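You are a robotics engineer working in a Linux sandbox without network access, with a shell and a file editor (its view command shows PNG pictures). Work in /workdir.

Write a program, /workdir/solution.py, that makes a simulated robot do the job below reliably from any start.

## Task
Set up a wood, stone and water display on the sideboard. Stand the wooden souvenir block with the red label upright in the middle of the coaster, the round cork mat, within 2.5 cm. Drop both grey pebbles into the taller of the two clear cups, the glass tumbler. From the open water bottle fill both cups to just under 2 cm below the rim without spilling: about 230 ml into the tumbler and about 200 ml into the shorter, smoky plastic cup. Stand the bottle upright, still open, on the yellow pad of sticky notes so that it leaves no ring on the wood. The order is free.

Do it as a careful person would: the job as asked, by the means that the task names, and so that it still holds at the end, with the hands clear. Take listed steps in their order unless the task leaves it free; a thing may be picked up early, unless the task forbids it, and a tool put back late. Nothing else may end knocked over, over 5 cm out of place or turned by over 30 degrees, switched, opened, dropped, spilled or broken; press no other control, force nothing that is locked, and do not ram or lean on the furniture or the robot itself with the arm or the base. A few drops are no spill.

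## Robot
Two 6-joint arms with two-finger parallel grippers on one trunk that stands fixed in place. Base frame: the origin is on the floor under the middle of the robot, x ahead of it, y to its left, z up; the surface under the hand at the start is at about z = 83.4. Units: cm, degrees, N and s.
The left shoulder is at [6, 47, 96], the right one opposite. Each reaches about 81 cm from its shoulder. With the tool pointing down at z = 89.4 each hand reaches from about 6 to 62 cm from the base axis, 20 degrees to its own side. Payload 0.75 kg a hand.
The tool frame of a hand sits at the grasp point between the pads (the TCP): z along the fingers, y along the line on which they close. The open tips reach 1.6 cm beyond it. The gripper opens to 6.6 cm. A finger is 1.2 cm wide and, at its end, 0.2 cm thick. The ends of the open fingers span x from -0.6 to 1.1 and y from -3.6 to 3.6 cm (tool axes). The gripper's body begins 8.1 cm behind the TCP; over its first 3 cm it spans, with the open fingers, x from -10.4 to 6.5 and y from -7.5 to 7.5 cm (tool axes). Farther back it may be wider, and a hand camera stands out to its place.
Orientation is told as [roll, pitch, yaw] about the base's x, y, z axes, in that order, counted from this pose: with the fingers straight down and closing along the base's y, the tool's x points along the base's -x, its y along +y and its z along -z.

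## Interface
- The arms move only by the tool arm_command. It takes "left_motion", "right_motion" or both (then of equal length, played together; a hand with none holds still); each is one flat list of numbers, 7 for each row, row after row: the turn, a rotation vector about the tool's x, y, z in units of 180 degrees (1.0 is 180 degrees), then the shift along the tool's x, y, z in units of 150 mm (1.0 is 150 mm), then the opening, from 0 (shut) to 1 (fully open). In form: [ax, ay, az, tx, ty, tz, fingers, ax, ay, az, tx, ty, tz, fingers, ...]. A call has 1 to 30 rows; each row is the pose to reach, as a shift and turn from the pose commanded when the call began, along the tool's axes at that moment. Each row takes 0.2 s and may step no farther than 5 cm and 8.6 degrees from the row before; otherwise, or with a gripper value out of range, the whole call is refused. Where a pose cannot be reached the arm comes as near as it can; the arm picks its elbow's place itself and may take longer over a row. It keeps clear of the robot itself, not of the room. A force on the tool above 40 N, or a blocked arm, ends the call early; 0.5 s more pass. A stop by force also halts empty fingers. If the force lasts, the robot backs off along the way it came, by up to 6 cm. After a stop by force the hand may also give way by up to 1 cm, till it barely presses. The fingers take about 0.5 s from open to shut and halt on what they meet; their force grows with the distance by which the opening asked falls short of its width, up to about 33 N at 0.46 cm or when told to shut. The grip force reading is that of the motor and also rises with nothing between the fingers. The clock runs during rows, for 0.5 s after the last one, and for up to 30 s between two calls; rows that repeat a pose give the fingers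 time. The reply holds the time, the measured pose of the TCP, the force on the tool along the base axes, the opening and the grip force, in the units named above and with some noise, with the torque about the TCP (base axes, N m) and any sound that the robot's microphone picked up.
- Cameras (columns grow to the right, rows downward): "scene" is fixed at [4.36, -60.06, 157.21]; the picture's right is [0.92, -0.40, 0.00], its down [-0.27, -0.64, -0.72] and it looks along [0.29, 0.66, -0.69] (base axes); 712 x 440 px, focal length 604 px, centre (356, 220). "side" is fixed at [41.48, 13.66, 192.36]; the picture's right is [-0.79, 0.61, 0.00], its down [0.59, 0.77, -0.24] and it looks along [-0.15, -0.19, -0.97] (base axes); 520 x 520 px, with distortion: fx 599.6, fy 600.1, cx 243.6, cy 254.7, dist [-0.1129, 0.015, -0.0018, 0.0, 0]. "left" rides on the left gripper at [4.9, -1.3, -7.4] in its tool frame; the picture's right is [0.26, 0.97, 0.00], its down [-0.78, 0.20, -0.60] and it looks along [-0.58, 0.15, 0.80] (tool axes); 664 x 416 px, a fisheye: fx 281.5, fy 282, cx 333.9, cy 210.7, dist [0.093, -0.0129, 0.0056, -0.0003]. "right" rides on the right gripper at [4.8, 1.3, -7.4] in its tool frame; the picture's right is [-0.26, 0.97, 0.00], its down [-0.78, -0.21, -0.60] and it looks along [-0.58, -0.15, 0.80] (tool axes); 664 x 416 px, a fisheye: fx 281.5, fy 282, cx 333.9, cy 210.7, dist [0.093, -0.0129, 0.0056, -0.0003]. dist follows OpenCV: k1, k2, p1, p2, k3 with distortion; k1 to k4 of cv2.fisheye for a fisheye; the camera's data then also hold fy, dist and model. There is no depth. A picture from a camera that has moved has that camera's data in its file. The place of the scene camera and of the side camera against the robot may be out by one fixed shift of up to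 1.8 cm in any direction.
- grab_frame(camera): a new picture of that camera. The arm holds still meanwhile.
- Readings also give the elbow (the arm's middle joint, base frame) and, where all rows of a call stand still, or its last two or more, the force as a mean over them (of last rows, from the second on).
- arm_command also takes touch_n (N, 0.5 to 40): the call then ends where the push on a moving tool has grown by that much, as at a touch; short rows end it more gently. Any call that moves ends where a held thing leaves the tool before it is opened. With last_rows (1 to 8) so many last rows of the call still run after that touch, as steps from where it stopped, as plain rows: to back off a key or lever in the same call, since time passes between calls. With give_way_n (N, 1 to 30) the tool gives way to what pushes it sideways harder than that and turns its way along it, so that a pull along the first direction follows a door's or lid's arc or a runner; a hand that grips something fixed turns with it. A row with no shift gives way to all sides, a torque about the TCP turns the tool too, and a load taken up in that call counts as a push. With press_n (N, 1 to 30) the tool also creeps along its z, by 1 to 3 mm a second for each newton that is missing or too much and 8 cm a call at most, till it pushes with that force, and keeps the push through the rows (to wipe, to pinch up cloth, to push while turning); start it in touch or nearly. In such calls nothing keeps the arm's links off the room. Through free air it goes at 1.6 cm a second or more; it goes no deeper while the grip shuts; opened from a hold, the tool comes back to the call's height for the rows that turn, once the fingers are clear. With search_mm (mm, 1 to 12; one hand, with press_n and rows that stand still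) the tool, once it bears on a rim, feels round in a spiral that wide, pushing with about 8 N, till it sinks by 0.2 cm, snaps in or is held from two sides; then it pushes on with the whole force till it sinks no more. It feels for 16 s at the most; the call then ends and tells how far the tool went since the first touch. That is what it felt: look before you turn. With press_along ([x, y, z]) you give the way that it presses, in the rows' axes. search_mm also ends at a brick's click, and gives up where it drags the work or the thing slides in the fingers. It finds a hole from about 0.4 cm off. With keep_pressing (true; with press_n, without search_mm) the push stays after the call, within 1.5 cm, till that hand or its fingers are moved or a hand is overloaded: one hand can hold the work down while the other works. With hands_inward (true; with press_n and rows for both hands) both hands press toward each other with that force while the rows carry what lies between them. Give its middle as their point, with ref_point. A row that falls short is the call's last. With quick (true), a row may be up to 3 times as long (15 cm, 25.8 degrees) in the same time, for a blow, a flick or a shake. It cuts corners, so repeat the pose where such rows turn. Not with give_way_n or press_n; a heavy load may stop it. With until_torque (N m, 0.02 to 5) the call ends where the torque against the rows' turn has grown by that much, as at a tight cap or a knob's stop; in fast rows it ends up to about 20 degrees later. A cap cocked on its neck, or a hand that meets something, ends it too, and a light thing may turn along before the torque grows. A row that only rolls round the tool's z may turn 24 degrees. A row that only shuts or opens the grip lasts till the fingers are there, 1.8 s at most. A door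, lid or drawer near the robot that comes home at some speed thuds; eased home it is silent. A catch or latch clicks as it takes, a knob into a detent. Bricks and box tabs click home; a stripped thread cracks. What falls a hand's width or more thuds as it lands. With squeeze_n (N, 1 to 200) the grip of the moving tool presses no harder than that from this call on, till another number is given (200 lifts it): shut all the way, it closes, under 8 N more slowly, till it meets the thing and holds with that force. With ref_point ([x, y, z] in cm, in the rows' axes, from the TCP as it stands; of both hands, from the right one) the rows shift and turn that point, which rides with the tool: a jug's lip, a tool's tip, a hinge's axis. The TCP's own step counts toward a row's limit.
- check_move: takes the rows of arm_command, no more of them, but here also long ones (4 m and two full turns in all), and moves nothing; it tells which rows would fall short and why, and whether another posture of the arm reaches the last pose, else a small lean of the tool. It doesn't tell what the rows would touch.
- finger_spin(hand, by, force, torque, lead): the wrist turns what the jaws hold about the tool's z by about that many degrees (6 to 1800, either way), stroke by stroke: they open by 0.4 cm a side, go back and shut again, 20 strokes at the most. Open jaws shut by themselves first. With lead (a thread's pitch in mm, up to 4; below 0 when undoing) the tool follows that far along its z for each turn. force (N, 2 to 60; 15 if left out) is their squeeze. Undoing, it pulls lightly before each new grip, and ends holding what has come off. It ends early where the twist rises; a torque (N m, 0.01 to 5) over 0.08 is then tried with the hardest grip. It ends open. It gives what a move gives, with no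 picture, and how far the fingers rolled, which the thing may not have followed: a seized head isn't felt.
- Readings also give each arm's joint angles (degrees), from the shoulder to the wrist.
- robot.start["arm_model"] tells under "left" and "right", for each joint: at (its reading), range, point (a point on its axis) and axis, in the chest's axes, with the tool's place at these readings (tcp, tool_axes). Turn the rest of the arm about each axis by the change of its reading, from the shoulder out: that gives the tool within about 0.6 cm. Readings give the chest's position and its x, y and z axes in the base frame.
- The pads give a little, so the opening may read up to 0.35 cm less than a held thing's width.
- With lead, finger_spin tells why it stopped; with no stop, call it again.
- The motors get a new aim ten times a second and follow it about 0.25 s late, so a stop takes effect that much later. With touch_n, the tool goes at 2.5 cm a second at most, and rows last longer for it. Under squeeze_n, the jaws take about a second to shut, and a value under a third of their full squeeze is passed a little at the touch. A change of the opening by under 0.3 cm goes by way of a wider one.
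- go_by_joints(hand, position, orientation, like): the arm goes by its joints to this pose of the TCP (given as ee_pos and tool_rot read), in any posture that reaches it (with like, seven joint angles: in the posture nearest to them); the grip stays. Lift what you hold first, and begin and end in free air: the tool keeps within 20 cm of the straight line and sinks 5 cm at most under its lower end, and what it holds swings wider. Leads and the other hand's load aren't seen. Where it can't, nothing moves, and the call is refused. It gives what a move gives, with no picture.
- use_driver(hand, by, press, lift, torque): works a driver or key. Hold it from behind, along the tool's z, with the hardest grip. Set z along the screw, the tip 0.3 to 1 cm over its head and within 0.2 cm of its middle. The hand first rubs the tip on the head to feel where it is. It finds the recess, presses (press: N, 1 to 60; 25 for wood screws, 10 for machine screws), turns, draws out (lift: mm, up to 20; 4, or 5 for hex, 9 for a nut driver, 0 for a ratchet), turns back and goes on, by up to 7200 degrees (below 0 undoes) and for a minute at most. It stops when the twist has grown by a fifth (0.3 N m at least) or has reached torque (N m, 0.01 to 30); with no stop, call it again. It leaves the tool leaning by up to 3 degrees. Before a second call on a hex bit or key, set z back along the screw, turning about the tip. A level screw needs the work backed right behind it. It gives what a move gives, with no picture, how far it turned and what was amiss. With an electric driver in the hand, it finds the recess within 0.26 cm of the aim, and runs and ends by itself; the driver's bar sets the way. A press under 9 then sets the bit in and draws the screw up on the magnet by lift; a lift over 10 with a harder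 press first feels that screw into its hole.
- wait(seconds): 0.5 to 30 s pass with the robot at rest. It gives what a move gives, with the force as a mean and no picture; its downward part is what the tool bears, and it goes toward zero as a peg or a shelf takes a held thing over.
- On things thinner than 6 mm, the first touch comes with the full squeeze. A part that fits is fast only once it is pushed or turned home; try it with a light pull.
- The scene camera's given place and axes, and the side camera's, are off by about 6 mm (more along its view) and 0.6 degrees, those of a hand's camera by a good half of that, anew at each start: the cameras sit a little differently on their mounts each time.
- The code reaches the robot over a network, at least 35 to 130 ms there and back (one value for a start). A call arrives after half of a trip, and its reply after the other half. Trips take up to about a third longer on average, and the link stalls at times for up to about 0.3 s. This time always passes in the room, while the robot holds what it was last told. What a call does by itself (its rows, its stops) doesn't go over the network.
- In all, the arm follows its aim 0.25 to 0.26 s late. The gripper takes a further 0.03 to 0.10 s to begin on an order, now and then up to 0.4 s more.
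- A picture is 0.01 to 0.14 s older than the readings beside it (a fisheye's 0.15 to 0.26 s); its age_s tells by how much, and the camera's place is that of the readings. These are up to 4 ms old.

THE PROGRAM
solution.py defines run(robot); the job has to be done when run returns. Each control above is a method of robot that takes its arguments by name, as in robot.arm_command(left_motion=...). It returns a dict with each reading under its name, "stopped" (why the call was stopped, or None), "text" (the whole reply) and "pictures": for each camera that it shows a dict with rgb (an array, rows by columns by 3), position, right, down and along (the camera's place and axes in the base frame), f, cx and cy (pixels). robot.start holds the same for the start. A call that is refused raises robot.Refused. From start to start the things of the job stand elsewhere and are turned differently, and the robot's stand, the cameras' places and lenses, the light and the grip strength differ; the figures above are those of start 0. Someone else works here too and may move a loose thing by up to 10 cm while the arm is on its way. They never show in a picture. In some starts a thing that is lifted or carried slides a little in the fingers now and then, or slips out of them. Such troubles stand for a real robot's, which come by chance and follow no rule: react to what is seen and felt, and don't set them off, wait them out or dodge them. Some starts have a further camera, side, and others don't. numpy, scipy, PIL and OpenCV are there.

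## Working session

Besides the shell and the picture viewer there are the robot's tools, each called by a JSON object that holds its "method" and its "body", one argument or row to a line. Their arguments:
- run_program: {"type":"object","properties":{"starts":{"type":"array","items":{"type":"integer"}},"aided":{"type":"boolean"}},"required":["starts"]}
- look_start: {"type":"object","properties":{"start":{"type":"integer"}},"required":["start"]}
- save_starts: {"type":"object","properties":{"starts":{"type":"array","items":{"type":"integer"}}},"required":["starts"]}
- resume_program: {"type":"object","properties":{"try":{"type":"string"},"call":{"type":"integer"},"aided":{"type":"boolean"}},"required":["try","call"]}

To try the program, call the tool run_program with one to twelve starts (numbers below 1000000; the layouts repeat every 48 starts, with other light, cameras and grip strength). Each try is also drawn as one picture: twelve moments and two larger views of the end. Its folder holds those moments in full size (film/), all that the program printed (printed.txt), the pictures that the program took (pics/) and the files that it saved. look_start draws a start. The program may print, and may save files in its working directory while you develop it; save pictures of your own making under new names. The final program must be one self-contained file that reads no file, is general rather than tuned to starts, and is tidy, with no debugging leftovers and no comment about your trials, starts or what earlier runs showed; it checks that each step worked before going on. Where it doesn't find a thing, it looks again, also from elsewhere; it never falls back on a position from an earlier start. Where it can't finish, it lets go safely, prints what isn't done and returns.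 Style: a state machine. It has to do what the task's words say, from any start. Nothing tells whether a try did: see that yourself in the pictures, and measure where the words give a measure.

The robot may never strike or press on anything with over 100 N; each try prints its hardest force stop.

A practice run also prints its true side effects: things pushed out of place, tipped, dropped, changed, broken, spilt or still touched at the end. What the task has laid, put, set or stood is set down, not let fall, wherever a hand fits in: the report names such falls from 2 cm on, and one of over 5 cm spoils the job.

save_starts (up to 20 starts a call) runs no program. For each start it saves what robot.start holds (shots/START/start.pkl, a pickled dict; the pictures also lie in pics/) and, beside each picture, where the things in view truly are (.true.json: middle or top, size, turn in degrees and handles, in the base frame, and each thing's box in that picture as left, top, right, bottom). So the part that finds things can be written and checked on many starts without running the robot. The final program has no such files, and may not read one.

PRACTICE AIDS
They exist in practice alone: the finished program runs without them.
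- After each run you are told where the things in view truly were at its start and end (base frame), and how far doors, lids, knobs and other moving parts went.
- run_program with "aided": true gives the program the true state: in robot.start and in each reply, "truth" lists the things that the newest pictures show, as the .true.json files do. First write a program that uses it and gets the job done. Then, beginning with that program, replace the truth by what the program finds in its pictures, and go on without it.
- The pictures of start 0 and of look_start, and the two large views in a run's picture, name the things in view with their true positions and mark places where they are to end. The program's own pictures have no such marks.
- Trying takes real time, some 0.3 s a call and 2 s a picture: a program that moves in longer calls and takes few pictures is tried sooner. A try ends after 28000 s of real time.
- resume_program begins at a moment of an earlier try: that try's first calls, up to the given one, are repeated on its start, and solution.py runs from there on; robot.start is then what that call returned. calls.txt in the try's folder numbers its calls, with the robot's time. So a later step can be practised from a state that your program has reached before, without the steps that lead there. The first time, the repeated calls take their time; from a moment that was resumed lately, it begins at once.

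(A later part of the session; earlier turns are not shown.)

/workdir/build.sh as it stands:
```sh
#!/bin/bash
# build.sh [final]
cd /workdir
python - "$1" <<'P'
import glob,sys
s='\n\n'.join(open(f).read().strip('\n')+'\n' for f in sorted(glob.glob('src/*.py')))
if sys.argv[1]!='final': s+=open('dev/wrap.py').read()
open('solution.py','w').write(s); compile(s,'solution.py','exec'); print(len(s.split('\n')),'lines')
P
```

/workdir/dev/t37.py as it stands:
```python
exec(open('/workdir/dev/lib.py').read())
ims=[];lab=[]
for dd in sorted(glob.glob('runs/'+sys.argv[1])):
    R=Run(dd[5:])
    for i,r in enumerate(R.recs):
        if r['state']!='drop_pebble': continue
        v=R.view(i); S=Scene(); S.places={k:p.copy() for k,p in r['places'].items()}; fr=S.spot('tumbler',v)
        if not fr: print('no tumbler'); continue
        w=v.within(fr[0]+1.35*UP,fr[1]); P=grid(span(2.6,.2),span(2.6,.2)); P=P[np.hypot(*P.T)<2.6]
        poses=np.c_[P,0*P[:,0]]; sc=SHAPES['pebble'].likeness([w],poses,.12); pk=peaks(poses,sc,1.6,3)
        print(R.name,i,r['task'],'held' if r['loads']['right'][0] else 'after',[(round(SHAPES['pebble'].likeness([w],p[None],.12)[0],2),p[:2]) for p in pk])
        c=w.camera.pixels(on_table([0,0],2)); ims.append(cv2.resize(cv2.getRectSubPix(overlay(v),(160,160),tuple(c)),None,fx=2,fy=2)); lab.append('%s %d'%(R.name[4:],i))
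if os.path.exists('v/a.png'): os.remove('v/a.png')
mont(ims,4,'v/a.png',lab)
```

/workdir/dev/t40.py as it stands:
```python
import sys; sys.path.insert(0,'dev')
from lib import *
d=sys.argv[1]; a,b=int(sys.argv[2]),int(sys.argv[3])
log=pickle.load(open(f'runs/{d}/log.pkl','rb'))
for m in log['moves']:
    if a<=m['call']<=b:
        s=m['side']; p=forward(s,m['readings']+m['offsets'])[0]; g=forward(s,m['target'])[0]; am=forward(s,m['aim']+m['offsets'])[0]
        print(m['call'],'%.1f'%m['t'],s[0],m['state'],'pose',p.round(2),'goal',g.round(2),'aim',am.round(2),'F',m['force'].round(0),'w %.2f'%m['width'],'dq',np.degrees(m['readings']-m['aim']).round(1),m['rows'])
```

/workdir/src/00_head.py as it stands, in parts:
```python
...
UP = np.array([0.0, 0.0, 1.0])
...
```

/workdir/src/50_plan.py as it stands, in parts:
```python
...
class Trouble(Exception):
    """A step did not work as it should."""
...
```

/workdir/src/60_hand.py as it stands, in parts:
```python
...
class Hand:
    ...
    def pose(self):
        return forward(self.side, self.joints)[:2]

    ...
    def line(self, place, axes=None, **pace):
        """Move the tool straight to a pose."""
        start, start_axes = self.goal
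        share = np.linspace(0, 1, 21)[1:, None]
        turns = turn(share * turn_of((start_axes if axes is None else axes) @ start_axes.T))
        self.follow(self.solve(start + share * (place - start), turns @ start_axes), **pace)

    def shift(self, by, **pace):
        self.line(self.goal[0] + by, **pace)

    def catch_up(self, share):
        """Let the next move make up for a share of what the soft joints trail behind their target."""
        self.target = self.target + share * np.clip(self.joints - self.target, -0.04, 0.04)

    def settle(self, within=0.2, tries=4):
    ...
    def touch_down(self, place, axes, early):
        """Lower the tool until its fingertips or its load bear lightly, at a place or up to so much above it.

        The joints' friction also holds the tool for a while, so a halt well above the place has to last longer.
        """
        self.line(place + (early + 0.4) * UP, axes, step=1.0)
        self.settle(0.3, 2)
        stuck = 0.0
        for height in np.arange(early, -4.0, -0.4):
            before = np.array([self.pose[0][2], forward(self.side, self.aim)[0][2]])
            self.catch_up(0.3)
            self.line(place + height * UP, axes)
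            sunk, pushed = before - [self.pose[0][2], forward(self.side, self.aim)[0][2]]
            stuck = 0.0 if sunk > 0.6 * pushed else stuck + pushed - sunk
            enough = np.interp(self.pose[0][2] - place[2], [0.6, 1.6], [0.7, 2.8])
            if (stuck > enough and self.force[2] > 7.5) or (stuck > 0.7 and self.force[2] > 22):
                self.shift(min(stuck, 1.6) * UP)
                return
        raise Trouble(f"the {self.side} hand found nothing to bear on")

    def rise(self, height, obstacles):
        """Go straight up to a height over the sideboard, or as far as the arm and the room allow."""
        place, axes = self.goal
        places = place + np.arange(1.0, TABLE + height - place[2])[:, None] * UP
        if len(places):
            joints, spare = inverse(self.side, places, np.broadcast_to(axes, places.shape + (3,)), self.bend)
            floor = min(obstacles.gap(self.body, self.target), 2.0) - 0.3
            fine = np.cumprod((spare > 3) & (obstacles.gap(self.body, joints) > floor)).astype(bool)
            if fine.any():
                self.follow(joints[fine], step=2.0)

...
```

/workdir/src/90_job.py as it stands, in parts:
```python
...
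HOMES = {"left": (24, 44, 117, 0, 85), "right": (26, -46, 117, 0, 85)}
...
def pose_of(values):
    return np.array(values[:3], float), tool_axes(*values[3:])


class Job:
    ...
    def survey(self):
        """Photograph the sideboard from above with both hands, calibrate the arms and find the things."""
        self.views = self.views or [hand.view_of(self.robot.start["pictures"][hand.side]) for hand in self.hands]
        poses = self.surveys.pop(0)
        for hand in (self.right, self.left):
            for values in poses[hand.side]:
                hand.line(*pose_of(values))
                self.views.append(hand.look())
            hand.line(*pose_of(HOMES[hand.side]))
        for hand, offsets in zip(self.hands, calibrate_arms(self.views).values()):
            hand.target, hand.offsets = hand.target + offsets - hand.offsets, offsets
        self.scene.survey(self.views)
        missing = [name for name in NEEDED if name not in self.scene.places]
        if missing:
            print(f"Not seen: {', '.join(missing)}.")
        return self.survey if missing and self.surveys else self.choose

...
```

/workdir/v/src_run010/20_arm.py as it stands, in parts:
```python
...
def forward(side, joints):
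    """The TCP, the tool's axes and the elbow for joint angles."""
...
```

```bash
cd /workdir; cat src/50_plan.py src/40_shapes.py
```

```text
# ---------------------------------------------------------------- obstacles and routes

class Trouble(Exception):
    """A step did not work as it should."""


def prism(x=0.0, y=0.0, half_x=0.0, half_y=0.0, radius=0.0, top=0.0, bottom=-99.0):
    """An upright solid over a rectangle that is widened by a radius."""
    return [x, y, half_x, half_y, radius, bottom, top]


SOLIDS = {
    "coaster": [prism(radius=5.0, top=COASTER_HEIGHT)],
    "pad": [prism(half_x=3.8, half_y=3.8, top=PAD_HEIGHT)],
    "lid": [prism(radius=1.6, top=1.3)],
    "pebble": [prism(radius=1.3, top=PEBBLE_HEIGHT)],
    "block": [prism(half_x=2.5, half_y=5.0, top=4.0), prism(y=0.9, half_y=2.0, radius=0.5, bottom=4.0, top=8.6),
              prism(y=HEADSTOCK_Y, half_y=2.3, radius=0.6, bottom=4.0, top=12.5)],
    "tumbler": [prism(radius=4.0, top=TUMBLER_RIM[0])],
    "cup": [prism(radius=3.8, top=CUP_RIM[0])],
    "bottle": [prism(radius=3.2, top=15.0), prism(radius=2.6, bottom=10.0, top=17.5),
               prism(radius=1.8, bottom=10.0, top=BOTTLE_HEIGHT)],
    "trophy": [prism(radius=3.0, top=3.5), prism(radius=2.0, top=19.4)],
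    # The chest, its knobs, the lens and the body of the camera on it, and the room of the ship beside it.
    "chest": [prism(half_x=6.9, half_y=11.2, top=12.6), prism(x=-7.4, half_y=3.0, radius=1.1, top=10.0),
              prism(x=-4.0, y=-5.4, half_x=3.9, half_y=3.6, top=20.0),
              prism(x=0.5, y=-4.4, half_x=3.5, half_y=6.5, top=22.7),
              prism(y=26.0, half_x=7.0, half_y=12.0, top=41.0), prism(y=48.0, half_x=12.6, half_y=24.0, top=41.0)],
    # The wall behind the sideboard's back edge, and the picture that hangs on it.
    "wall": [prism(x=51.0, half_x=50.0, half_y=200.0, top=200.0),
             prism(x=47.0, half_x=50.0, half_y=200.0, bottom=32.0, top=200.0)],
    "lamp": [prism(x=4.0, half_x=7.0, radius=1.5, top=200.0)],
}

# Balls (x, y, z, radius in tool axes) that fill a held thing, in its own frame.
BOTTLE_BALLS = np.array([(0, 0, 3.2, 3.2), (0, 0, 6.5, 3.3), (0, 0, 10, 3.3), (0, 0, 13.2, 3.2), (0, 0, 16.2, 2.3),
                         (0, 0, 18.3, 1.6), (0, 0, 20.1, 1.6)] + [(*p[:2], 1.0, 1.0) for p in dots(2.3, 0, 8)])
BLOCK_BALLS = np.array([(x, y, z, 1.1) for x in (-1.6, 1.6) for y in (-4.1, 0, 4.1) for z in (1.1, 3.0)]
                       + [(0, HEADSTOCK_Y + y, 10.5, 2.0) for y in (-1.3, 1.3)] + [(0, 0.9, 6.3, 2.4)])
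NO_BALLS = np.zeros((0, 4))
LOAD_BALLS = {"bottle": BOTTLE_BALLS, "block": BLOCK_BALLS}


def placed_balls(name, origin, axes):
    balls = LOAD_BALLS.get(name, NO_BALLS)
    return np.c_[origin + balls[:, :3] @ axes.T, balls[:, 3]]


def gripper_balls(side, opening):
    """Balls in tool axes that fill a hand: the two fingertips first."""
    fingers = [(x, way * (opening / 2 + y), z, r) for x, y, z, r in
               ((0.45, 0.2, 1.0, 0.7), (0.3, 0.6, -0.8, 1.1), (0, 1.2, -3.0, 1.7), (0, 1.5, -5.6, 2.4)) for way in (-1, 1)]
    rail = [(x, y, -9.1, 1.7) for x in (-1.3, 1.3) for y in (-6.0, -3.0, 0, 3.0, 6.0)]
    lens = 1.3 if side == "right" else -1.3
    rest = [(-8.7, 0, -11.5, 3.0), (-4.5, 0, -11.5, 2.5), (4.7, lens, -8.8, 2.2),
            (0, 0, -13.0, 3.6), (0, 0, -16.5, 3.6), (0, 0, -WRIST_TO_TCP, 4.0)]
    return np.array(fingers + rail + rest)


class Body:
    """An arm with its hand and load as balls. Fingertips and load may come down to the sideboard."""

    def __init__(self, side, opening, load=NO_BALLS):
        hand = gripper_balls(side, opening)
        self.side, self.balls = side, np.vstack([hand, load])
        self.shares = np.linspace(0.15, 1, 7)[:, None]
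        self.radii = np.r_[self.balls[:, 3], np.linspace(3.8, 5.5, 7), [5.0] * 3]
        self.leeway = np.zeros(len(self.radii))
        self.leeway[:4], self.leeway[len(hand):len(self.balls)] = 3.0, 1.0

    def centres(self, joints):
        tcp, axes, elbow = forward(self.side, joints)
        hand = tcp[..., None, :] + self.balls[:, :3] @ np.swapaxes(axes, -1, -2)
        wrist, elbow = (tcp - WRIST_TO_TCP * axes[..., 2])[..., None, :], elbow[..., None, :]
        upper = elbow + (SHOULDERS[self.side] - elbow) * np.array([[0.25], [0.5], [0.75]])
        return np.concatenate([hand, wrist + (elbow - wrist) * self.shares, upper], -2)

    def room(self, joints):
        """The balls that the arm fills at one posture or at several."""
        centres = self.centres(joints)
        return np.c_[centres.reshape(-1, 3), np.resize(self.radii, centres.shape[:-1]).ravel()]


class Obstacles:
    """The known things as solids, and balls that stand for the other arm. A vague thing may be anywhere near."""

    def __init__(self, places, balls=NO_BALLS, vague=None):
        self.solids, self.balls = [], balls
        for name, (x, y, yaw) in places.items():
            cos, sin = np.cos(yaw), np.sin(yaw)
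            for dx, dy, half_x, half_y, radius, bottom, top in SOLIDS[kind_of(name)]:
                self.solids.append((x + cos * dx - sin * dy, y + sin * dx + cos * dy, cos, sin, half_x, half_y,
                                    radius + 10.0 * (name == vague), bottom, top))

    def distance(self, points):
        x, y, z = np.moveaxis(np.asarray(points - TABLE * UP, np.float32), -1, 0).copy()
        nearest = np.full(x.shape, 99.0, np.float32)
        for cx, cy, cos, sin, half_x, half_y, radius, bottom, top in np.array(self.solids, np.float32):
            u = np.abs((x - cx) * cos + (y - cy) * sin) - half_x
            v = np.abs((y - cy) * cos - (x - cx) * sin) - half_y
            flat = np.hypot(np.maximum(u, 0), np.maximum(v, 0)) + np.minimum(np.maximum(u, v), 0) - radius
            upright = np.maximum(z - top, bottom - z)
            nearest = np.minimum(nearest, np.hypot(np.maximum(flat, 0), np.maximum(upright, 0))
                                 + np.minimum(np.maximum(flat, upright), 0))
        for bx, by, bz, radius in np.array(self.balls - [0, 0, TABLE, 0], np.float32):
            nearest = np.minimum(nearest, np.sqrt((x - bx) ** 2 + (y - by) ** 2 + (z - bz) ** 2) - radius)
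        return nearest

    def gap(self, body, joints):
        """How far an arm stays from everything."""
        centres = body.centres(joints)
        return (np.minimum(self.distance(centres), centres[..., 2] - TABLE + body.leeway) - body.radii).min(-1)


def kind_of(name):
    return name.split()[0]


def strain(gap, spare, wanted=3.0):
    """What a pose costs by being near to things or to the arm's limits; over 100 where it will not do."""
    return (np.maximum(wanted - gap, 0) ** 2 + 30 * np.maximum(0.8 - gap, 0) + 100 * (gap < 0.1)
            + np.maximum(14 - spare, 0) ** 2 / 40 + 1000 * (spare < 2))


def jumps(joints):
    """Whether a joint would have to swing round between poses that follow each other."""
    return (np.abs(np.diff(joints, axis=-2)) > 1.3).any((-1, -2))


def rate(body, obstacles, places, axes, bend):
    """Joint angles and cost of candidates, each a row of tool poses."""
    joints, spare = inverse(body.side, places, np.broadcast_to(axes, places.shape + (3,)), bend)
    costs = np.full(len(joints), 2000.0)
    fine = (spare.min(1) >= 2) & ~jumps(joints)
    if fine.any():
        each = strain(obstacles.gap(body, joints[fine]), spare[fine])
        costs[fine] = 0.7 * each.max(1) + 0.3 * each.mean(1)
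    return joints, costs


def plan_route(body, obstacles, start, goal, solve, jitter, wanted, low=0.0):
    """Joint angles along a short and clear way between two states, which solve turns into joints and spare degrees.

    The way has two corners, which are drawn at random and improved. With low, height costs too.
    """
    def ways(corners, steps):
        ends = np.broadcast_to(start, corners[:, 0].shape), corners[:, 0], corners[:, 1], np.broadcast_to(goal, corners[:, 0].shape)
        share = (np.arange(steps) / steps)[:, None]
        legs = [a[:, None] + (b - a)[:, None] * share for a, b in zip(ends[:-1], ends[1:])]
        return solve(np.concatenate(legs + [ends[-1][:, None]], 1))

    def judge(corners, steps):
        joints, spare = ways(corners, steps)
        tcp, gap = forward(body.side, joints)[0], obstacles.gap(body, joints)
        length = np.linalg.norm(np.diff(tcp, axis=1), axis=2) + 8 * np.linalg.norm(np.diff(joints, axis=1), axis=2)
        floor = np.minimum(gap[:, 0], gap[:, -1]).clip(max=0.8) - 0.25
        fine = (gap.min(1) >= floor) & (spare.min(1) >= min(0, spare[0, 0]) - 1) & ~jumps(joints)
        toll = 0.3 * np.minimum(strain(gap, spare, wanted), 200) + low * np.maximum(tcp[..., 2] - tcp[:, :1, 2], 0)
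        return (length * (1 + (toll[:, 1:] + toll[:, :-1]) / 2)).sum(1) + 1000 * ~fine, fine, joints, gap

    chance = np.random.default_rng(0)
    best = np.array([start + (goal - start) * share for share in (1 / 3, 2 / 3)])
    _, fine, joints, gap = judge(best[None], 30)
    if fine[0] and gap.min() >= wanted:
        return joints[0]
    for rounds in ((1.0, 0.6, 0.3, 0.15), (2.0, 1.5, 1.0, 0.5, 0.25, 0.12)):
        for scale in rounds:
            draws = chance.normal(size=(120, 2, len(start))) * 0.7 + chance.normal(size=(120, 1, len(start))) * 0.7
            corners = best + draws * jitter * scale * (np.arange(120) > 0)[:, None, None]
            best = corners[np.argmin(judge(corners, 12)[0])]
        _, fine, joints, _ = judge(best[None], 30)
        if fine[0]:
            return joints[0]
    raise Trouble(f"no clear way for the {body.side} arm")
# ---------------------------------------------------------------- what the things look like

BRIGHTER = np.array([1.2, 1.2, 0.6])
REDDER = np.array([4.0, -4.0, 0.0])
YELLOWER = np.array([1.5, 1.5, -3.0])
WARMER = np.array([3.0, 0.0, -3.0])


def ring(radius, height, count, opaque=False):
    """A level circle as points, tangents and the ways from which they can be seen."""
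    points, tangents = circle(radius, height, count)
    return points, tangents, np.cross(tangents, UP) * opaque


def face(corners, normal, spacing):
    points, tangents = polyline(corners, spacing, closed=True)
    return points, tangents, np.tile(np.array(normal, float), (len(points), 1))


def level_corners(half_x, half_y, height):
    return [(half_x * i, half_y * j, height) for i, j in ((-1, -1), (1, -1), (1, 1), (-1, 1))]


def front_corners(x, right, left, low, high):
    return [(x, right, low), (x, left, low), (x, left, high), (x, right, high)]


def box(y, half_x, half_y, low, high, spacing):
    """The top and the sides of a box."""
    bottom, top = (np.array(level_corners(half_x, half_y, height)) + [0, y, 0] for height in (low, high))
    return [face(top, UP, spacing)] + [face([bottom[k - 1], bottom[k], top[k], top[k - 1]],
                                            np.cross(top[k] - top[k - 1], UP), spacing) for k in range(4)]


def border(corners, spacing=1.5):
    return polyline(corners, spacing, closed=True)[0]


def dots(radius, height, count=12):
    return circle(radius, height, count)[0]


class Shape:
    """A thing's edges and contrasts in its own frame. A pose is x, y and the turn about the vertical.

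    curves: edges fixed on the thing. profiles: heights and radii of round parts, whose outline depends on the view.
    contrasts: pairs of points, the way in which the first differ in colour from the second, and whence that shows.
    period: the turn after which it looks the same, or 0 for a round thing.
    """

    def __init__(self, curves, profiles=(), contrasts=(), period=0.0, spacing=0.9):
        self.curves, self.period = joined(*curves), period
        self.contrasts = [(*contrast, UP)[:4] for contrast in contrasts]
        pieces = [polyline([(r, 0, h) for h, r in profile], spacing) for profile in profiles]
        self.slopes = joined(*pieces) if pieces else None
        self.middle = UP * np.concatenate([part[0][:, 2] for part in curves + pieces]).mean()

    def contours(self, poses, eye):
        """Points, tangents and visibility of the edges, for each pose, as seen from a place."""
        origins = np.c_[poses[:, :2], np.full(len(poses), TABLE)][:, None]
        spin = np.swapaxes(about(2, poses[:, 2]), 1, 2)
        points, tangents, normals = (part @ spin for part in self.curves)
        points = points + origins
        seen = ((eye - points) * normals).sum(-1) >= 0
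        if self.slopes is None:
            return points, tangents, seen
        (radius, _, height), (flare, _, rise) = self.slopes[0].T, self.slopes[1].T
        to_eye = eye - origins
        distance = np.hypot(to_eye[..., 0], to_eye[..., 1]) + 1e-6
        toward = to_eye * [1, 1, 0] / distance[..., None]
        cosine = (radius + flare / rise * (to_eye[..., 2] - height)) / distance
        sine = np.sqrt(np.maximum(1 - cosine ** 2, 0))
        points, tangents, seen = [points], [tangents], [seen]
        for hand in (-1, 1):
            outward = toward * cosine[..., None] + hand * np.cross(UP, toward) * sine[..., None]
            points.append(origins + outward * radius[:, None] + UP * height[:, None])
            tangents.append(outward * flare[:, None] + UP * rise[:, None])
            seen.append(sine > 0.3)
        return np.concatenate(points, 1), np.concatenate(tangents, 1), np.concatenate(seen, 1)

    def likeness(self, views, poses, slack, edges=True):
        """About 0 where the views show nothing of the kind, up to 1 where they show the thing within slack of a pose."""
        sums, counts = np.zeros((2, len(poses))), np.zeros((2, len(poses)))
        origins = np.c_[poses[:, :2], np.full(len(poses), TABLE)]
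        for view in views:
            camera = view.camera
            ranges = np.linalg.norm(origins + self.middle - camera.place, axis=1)
            centres = camera.pixels(origins + self.middle)
            near = np.flatnonzero((ranges < SIGHT_RANGE) & (np.abs(centres - camera.centre) < camera.centre + 60).all(1))
            spread = np.clip(np.round(2 * slack * camera.focal[0] / np.median(ranges[near])) / 2, 1.2, 6) if len(near) else 0
            for part in np.array_split(near, len(near) // 1500 + 1) if len(near) else ():
                if edges:
                    points, tangents, seen = self.contours(poses[part], camera.place)
                    uv, normals = camera.outline(points, tangents)
                    shares = (seen & view.shows(uv)) / np.maximum(seen.sum(1, keepdims=True), 1)
                    sums[0, part] += (edge_agreement(view.field(spread), uv, normals) * shares).sum(1)
                    counts[0, part] += shares.sum(1)
                spin = np.swapaxes(about(2, poses[part, 2]), 1, 2)
                facing = [(unit(camera.place - origins[part]) * (whence @ spin)).sum(1) > 0.2 for *_, whence in self.contrasts]
                for (inner, outer, way, _), faces in zip(self.contrasts, facing):
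                    a, b = (camera.pixels(points @ spin + origins[part, None]) for points in (inner, outer))
                    shares = (view.shows(a) & view.shows(b)) * (faces / np.maximum(sum(facing), 1) / len(inner))[:, None]
                    sums[1, part] += (np.tanh((sample(view.colours, a) - sample(view.colours, b)) @ way) * shares).sum(1)
                    counts[1, part] += shares.sum(1)
        means = sums / (counts + 0.2 * np.sqrt(len(views)))
        return means[1] if not edges else means.mean(0) if self.contrasts else means[0]


SIGHT_RANGE = 58.0
TUMBLER_RIM, CUP_RIM = (9.2, 3.88), (7.5, 3.7)
BOTTLE_PROFILE = [(0.6, 3.15), (13.2, 3.15), (14.3, 2.95), (18.9, 1.28)]
BOTTLE_HEIGHT, MOUTH_RADIUS = 21.3, 1.15
COASTER_HEIGHT, PAD_HEIGHT, PEBBLE_HEIGHT = 0.6, 1.0, 1.3
HEADSTOCK_Y = -3.9

SHAPES = {
    "coaster": Shape([ring(4.97, 0.5, 40)], contrasts=[(dots(4.2, 0.6), dots(5.9, 0.3), BRIGHTER),
                                                       (dots(2.5, 0.6), dots(6.5, 0.3), BRIGHTER)]),
    "pad": Shape([face(level_corners(3.8, 3.8, 0.75), UP, 0.8)], period=np.pi / 2,
                 contrasts=[(dots(3.0, 1.0), dots(6.2, 0.5), BRIGHTER), (dots(2.2, 1.0), dots(6.6, 0.5), BRIGHTER)]),
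    "block": Shape([*box(0, 2.5, 5, 0, 4, 1.1), face(front_corners(-2.5, -4.6, 4.6, 0.4, 3.6), (-1, 0, 0), 1.2),
                    *box(HEADSTOCK_Y, 0.5, 1.15, 8.4, 12.5, 1.4)],
                   period=2 * np.pi,
                   contrasts=[(border(front_corners(-2.5, -3.6, 3.6, 1.4, 2.6)), border(level_corners(0.6, 3.6, 4)) - [1.3, 0, 0], REDDER, np.array([-1.0, 0, 0])),
                              (border(level_corners(1.8, 4.3, 4), 2.2), border(level_corners(1.8, 4.3, 4), 2.2) * [3.0, 1.7, 0.5], BRIGHTER)]),
    "tumbler": Shape([ring(TUMBLER_RIM[1], TUMBLER_RIM[0], 44), ring(3.4, 0.1, 24, opaque=True)],
                     [[(1.0, 3.55), (8.6, 3.9)]]),
    "cup": Shape([ring(CUP_RIM[1], CUP_RIM[0], 36), ring(3.2, 0.1, 24, opaque=True)], [[(0.6, 3.25), (7.2, 3.72)]]),
    "bottle": Shape([ring(3.15, 6.6, 24, opaque=True), ring(3.15, 11.3, 24, opaque=True), ring(2.9, 0.2, 20, opaque=True),
                     ring(1.55, 19.85, 16, opaque=True), ring(1.55, 20.2, 16, opaque=True)], [BOTTLE_PROFILE]),
    "pebble": Shape([ring(1.05, 0.65, 16)]),
    "lid": Shape([ring(1.55, 1.0, 20)], contrasts=[(dots(0.9, 1.3), dots(2.8, 0.6), YELLOWER)]),
    "wall": Shape([face([(0, -16, 0), (0, 16, 0)], UP, 1.0)],
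                  contrasts=[(border([(3, -16, 0), (3, 16, 0)]), border([(-1.2, -16, 0), (-1.2, 16, 0)]), BRIGHTER)]),
    "lamp": Shape([face(front_corners(0, -0.7, 0.7, 2, 30), (0, 0, 0), 1.5)],
                  contrasts=[(border([(0, y, 2), (0, y, 30)]), border([(0, 0, 2), (0, 0, 30)]), BRIGHTER) for y in (-2.2, 2.2)]),
    "trophy": Shape([ring(2.95, 3.0, 16)], [[(0.3, 3.0), (2.6, 3.0)], [(4.0, 1.8), (7.0, 0.55), (9.5, 0.85), (11.0, 0.4), (15.0, 0.4)]],
                    contrasts=[(dots(1.0, 17.3, 8), dots(3.2, 17.3, 8), YELLOWER), (dots(1.0, 4.6, 8), dots(3.0, 4.6, 8), YELLOWER)]),
    "chest": Shape([face(front_corners(-6.75, -11, 11, 0.2, 12), (0, 0, 0), 1.2)],
                   contrasts=[(border(front_corners(-6.75, -9.5, 9.5, 2, 10.5), 3), border(front_corners(-6.75, -9.5, 9.5, 2, 10.5), 3) * [1, 1.35, 1.9] - [0, 0, 5.6], REDDER)]),
}


def peaks(poses, scores, apart, count):
    """The best poses that lie apart from each other."""
    chosen, scores = [], scores.copy()
    for _ in range(count):
        chosen.append(poses[np.argmax(scores)])
        scores[np.hypot(*(poses[:, :2] - chosen[-1][:2]).T) < apart] = -np.inf
    return chosen


def search(shape, views, places, count=6, yaw=None):
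    """The likeliest poses of a thing near the places, and near a yaw if one is given, with their likeness."""
    turns = np.arange(0, shape.period - 0.01, np.pi / 12) if yaw is None else yaw + span(np.pi / 4, np.pi / 12)
    if shape.period:
        coarse = places[::3]
        poses = np.c_[np.repeat(coarse, len(turns[::2]), 0), np.tile(turns[::2], len(coarse))]
        seeds = peaks(poses, shape.likeness(views, poses, 0, edges=False), 3.0, count)
    else:
        poses = np.c_[places, np.zeros(len(places))]
        seeds = peaks(poses, shape.likeness(views, poses, 0.33), 2.5, count)
    found = []
    for pose in seeds:
        if shape.period:
            poses = [pose[0], pose[1], 0] + grid(span(1.5, 0.5), span(1.5, 0.5), turns)
            pose = poses[np.argmax(shape.likeness(views, poses, 0.38))]
        poses = pose + grid(span(0.6, 0.15), span(0.6, 0.15), span(0.13, 0.045) if shape.period else [0.0])
        scores = shape.likeness(views, poses, 0.16)
        found.append((float(scores.max()), poses[np.argmax(scores)]))
    return sorted(found, key=lambda entry: -entry[0])


def fit(shape, view, origin, axes, pivot, doubt, reach):
    """Lay a thing's edges on those of one picture. Gives its origin and axes as that hand sees them.

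    doubt: how far it may be turned about the pivot (radians) and shifted, and moved and turned on its own base.
    reach: how far from the guess its edges may lie, in cm.
    """
    scale = np.repeat(doubt, (3, 3, 2, 1))

    def posed(x):
        swing, shift, (dx, dy, spin) = turn(x[:3] * scale[:3]), x[3:6] * scale[3:6], x[6:] * scale[6:]
        return pivot + swing @ (origin + axes @ [dx, dy, 0] - pivot) + shift, swing @ axes @ about(2, spin)

    x = np.zeros(9)
    distance = np.linalg.norm(origin + axes @ shape.middle - view.camera.place)
    for pixels in np.geomspace(max(reach * view.camera.focal[0] / distance, 3.0), 2.0, 5):
        camera = view.within(*posed(x)).camera
        points, tangents, seen = (part[0] for part in shape.contours(np.zeros((1, 3)), camera.place))
        uv, normals = camera.outline(points, tangents)
        seen = seen & view.shows(uv)
        points, uv, normals, steps = points[seen] - TABLE * UP, uv[seen], normals[seen], span(pixels, 0.25)
        if len(points) < 6:
            break
        strength = edge_strength(view.tensor, uv[:, None] + normals[:, None] * steps[:, None], normals[:, None])
        best = (np.sqrt(strength) * np.exp(-0.5 * (steps / pixels) ** 2)).argmax(1)
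        found = uv + normals * steps[best, None]
        weight = np.minimum(strength.max(1) / 0.03, 1) * (best > 0) * (best < len(steps) - 1)

        def misfit(x):
            place, spin = posed(x)
            errors = ((view.camera.pixels(place + points @ spin.T) - found) * normals).sum(1) / max(pixels / 3, 1.0)
            return np.r_[0.6 * weight * errors / np.sqrt(1 + errors ** 2 / 3), x]

        x = least_squares(misfit, x, max_nfev=10).x
    return posed(x)


def best_fit(shape, view, guesses, pivot, doubt, reach):
    """Likeness, origin and axes of the best of the fits from several guesses. The first guess is favoured."""
    frames = [fit(shape, view, *guess, pivot, doubt, reach) for guess in guesses]
    scores = np.array([shape.likeness([view.within(*frame)], np.zeros((1, 3)), 0.1)[0] for frame in frames])
    best = int(np.argmax(scores + 0.05 * (np.arange(len(scores)) == 0)))
    return scores[best], *frames[best]
```

```bash
cd /workdir; sed -i "s/if r\['state'\]!='drop_pebble'/if r['state'] not in ('drop_pebble','check_pebble')/" dev/t37.py; python dev/t37.py '011*' 2>&1 | cut -c1-220
```

```text
011_start104 17 pebble 1 held [(np.float64(0.27), array([0.4, 2.2])), (np.float64(0.26), array([ 1.4, -1.4])), (np.float64(0.23), array([-1.6,  1.8]))]
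011_start104 18 pebble 1 after [(np.float64(0.71), array([0., 1.])), (np.float64(0.26), array([-2. ,  1.4])), (np.float64(0.22), array([-0.6, -2.2]))]
011_start104 20 pebble 2 held [(np.float64(0.72), array([0., 1.])), (np.float64(0.29), array([-2.4,  0.4])), (np.float64(0.26), array([-2. , -1.6]))]
011_start104 21 pebble 2 after [(np.float64(0.57), array([-0.2,  1.4])), (np.float64(0.56), array([ 0.4, -0.8])), (np.float64(0.28), array([-2. ,  1.4]))]
011_start105 27 pebble 2 held [(np.float64(0.27), array([ 0. , -2.2])), (np.float64(0.26), array([2.4, 0.6])), (np.float64(0.25), array([-1.6, -0.8]))]
011_start105 28 pebble 2 after [(np.float64(0.4), array([ 0.2, -2. ])), (np.float64(0.25), array([2.4, 0.6])), (np.float64(0.24), array([-1.8, -0.4]))]
011_start107 17 pebble 1 held [(np.float64(0.36), array([ 1.2, -0.6])), (np.float64(0.34), array([1.4, 1. ])), (np.float64(0.3), array([-0.6,  2. ]))]
011_start107 18 pebble 1 after [(np.float64(0.68), array([-0.6,  0. ])), (np.float64(0.38), array([ 1. , -1.6])), (np.float64(0.37), array([1. , 1.6]))]
011_start107 20 pebble 2 held [(np.float64(0.72), array([-0.6,  0. ])), (np.float64(0.24), array([ 2. , -0.8])), (np.float64(0.22), array([0., 2.]))]
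011_start107 21 pebble 2 after [(np.float64(0.72), array([-0.8,  0.6])), (np.float64(0.43), array([2.2, 0.4])), (np.float64(0.19), array([ 1.2, -1.4]))]
```

View /workdir/v/a.png

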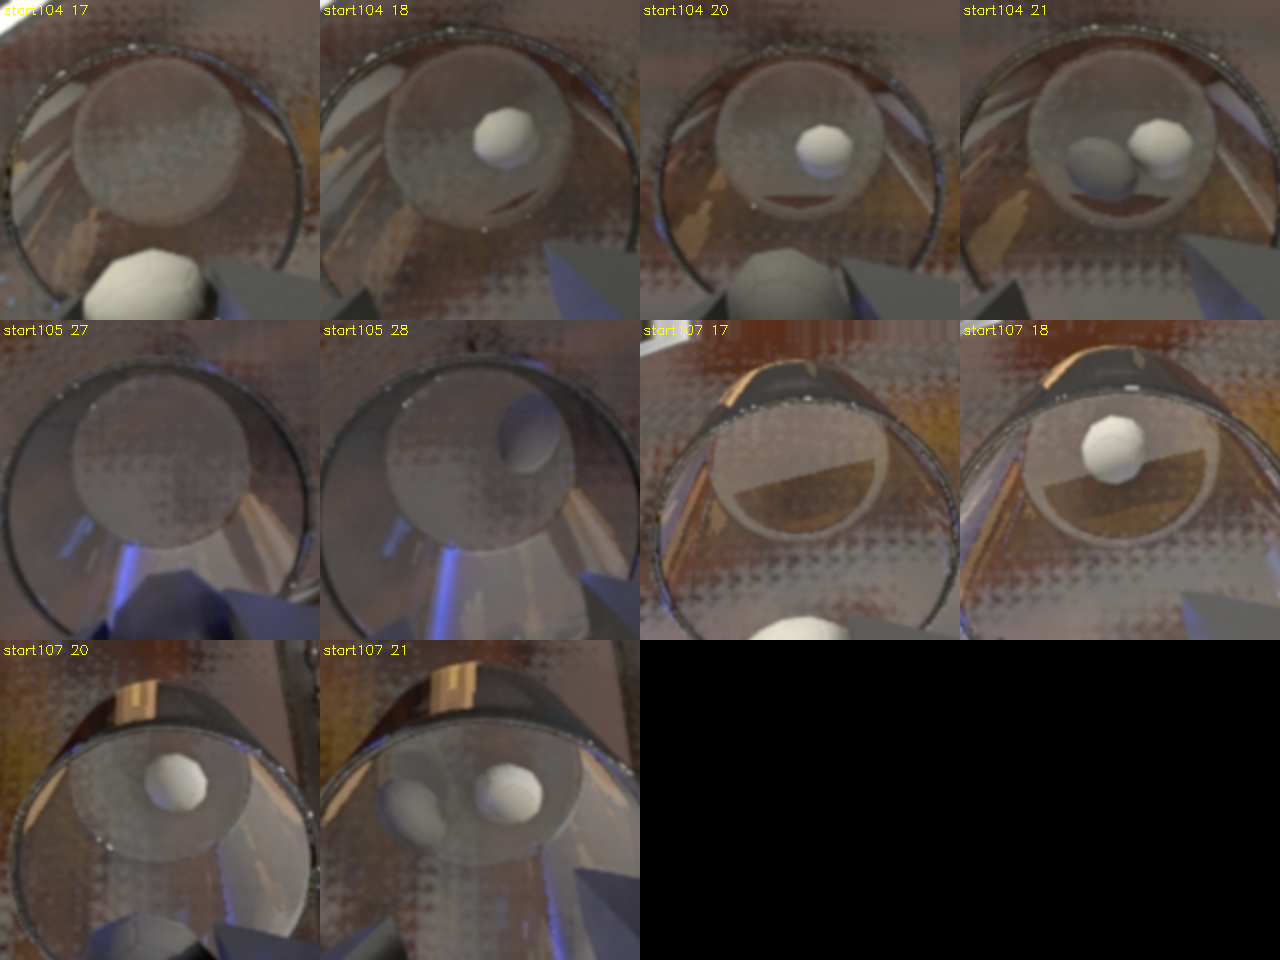

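```bash
cd /workdir; python - <<'E'
import re
p='src/60_hand.py'; s=open(p).read()
old=s[s.index("        self.line(place + (early + 0.4) * UP, axes, step=1.0)"):s.index("    def rise(")]
new='''        self.line(place + (early + 0.4) * UP, axes, step=1.0)
        friction, height, stuck = max(self.force[2], 7.0), early, 0.0
        self.settle(0.3, 2)
        while height > -4.0:
            before = np.array([self.pose[0][2], forward(self.side, self.aim)[0][2]])
            self.catch_up(0.3)
            self.line(place + height * UP, axes)
            sunk, pushed = before - [self.pose[0][2], forward(self.side, self.aim)[0][2]]
            stuck = 0.0 if sunk > 0.6 * pushed else stuck + pushed - sunk
            enough = np.interp(self.pose[0][2] - place[2], [0.6, 1.6], [0.7, 2.8])
            if (stuck > enough and self.force[2] > 7.5) or (stuck > 0.2 and self.force[2] > friction + 9):
                self.shift(min(stuck, 1.6) * UP)
                return
            height -= 0.25 if stuck else 0.4
        raise Trouble(f"the {self.side} hand found nothing to bear on")

'''
s=s.replace(old,new); open(p,'w').write(s)
p='src/90_job.py'; s=open(p).read()
s=s.replace('''        poses = self.surveys.pop(0)
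        for hand in (self.right, self.left):
''','''        poses = self.surveys.pop(0)
        self.left.line(*pose_of(HOMES["left"]))
        for hand in (self.right, self.left):
''')
open(p,'w').write(s)
E
./build.sh
cat > dev/sum.sh <<'E'
#!/bin/bash
# short digest of runs
for d in /workdir/runs/$1; do echo "## $(basename $d)"; grep -E '!!|NONE|calm|real |refind|inside|offsets' $d/dev.txt | grep -v TEXT | cut -c1-190; done
E
chmod +x dev/sum.sh
```

```text
1954 lines
```

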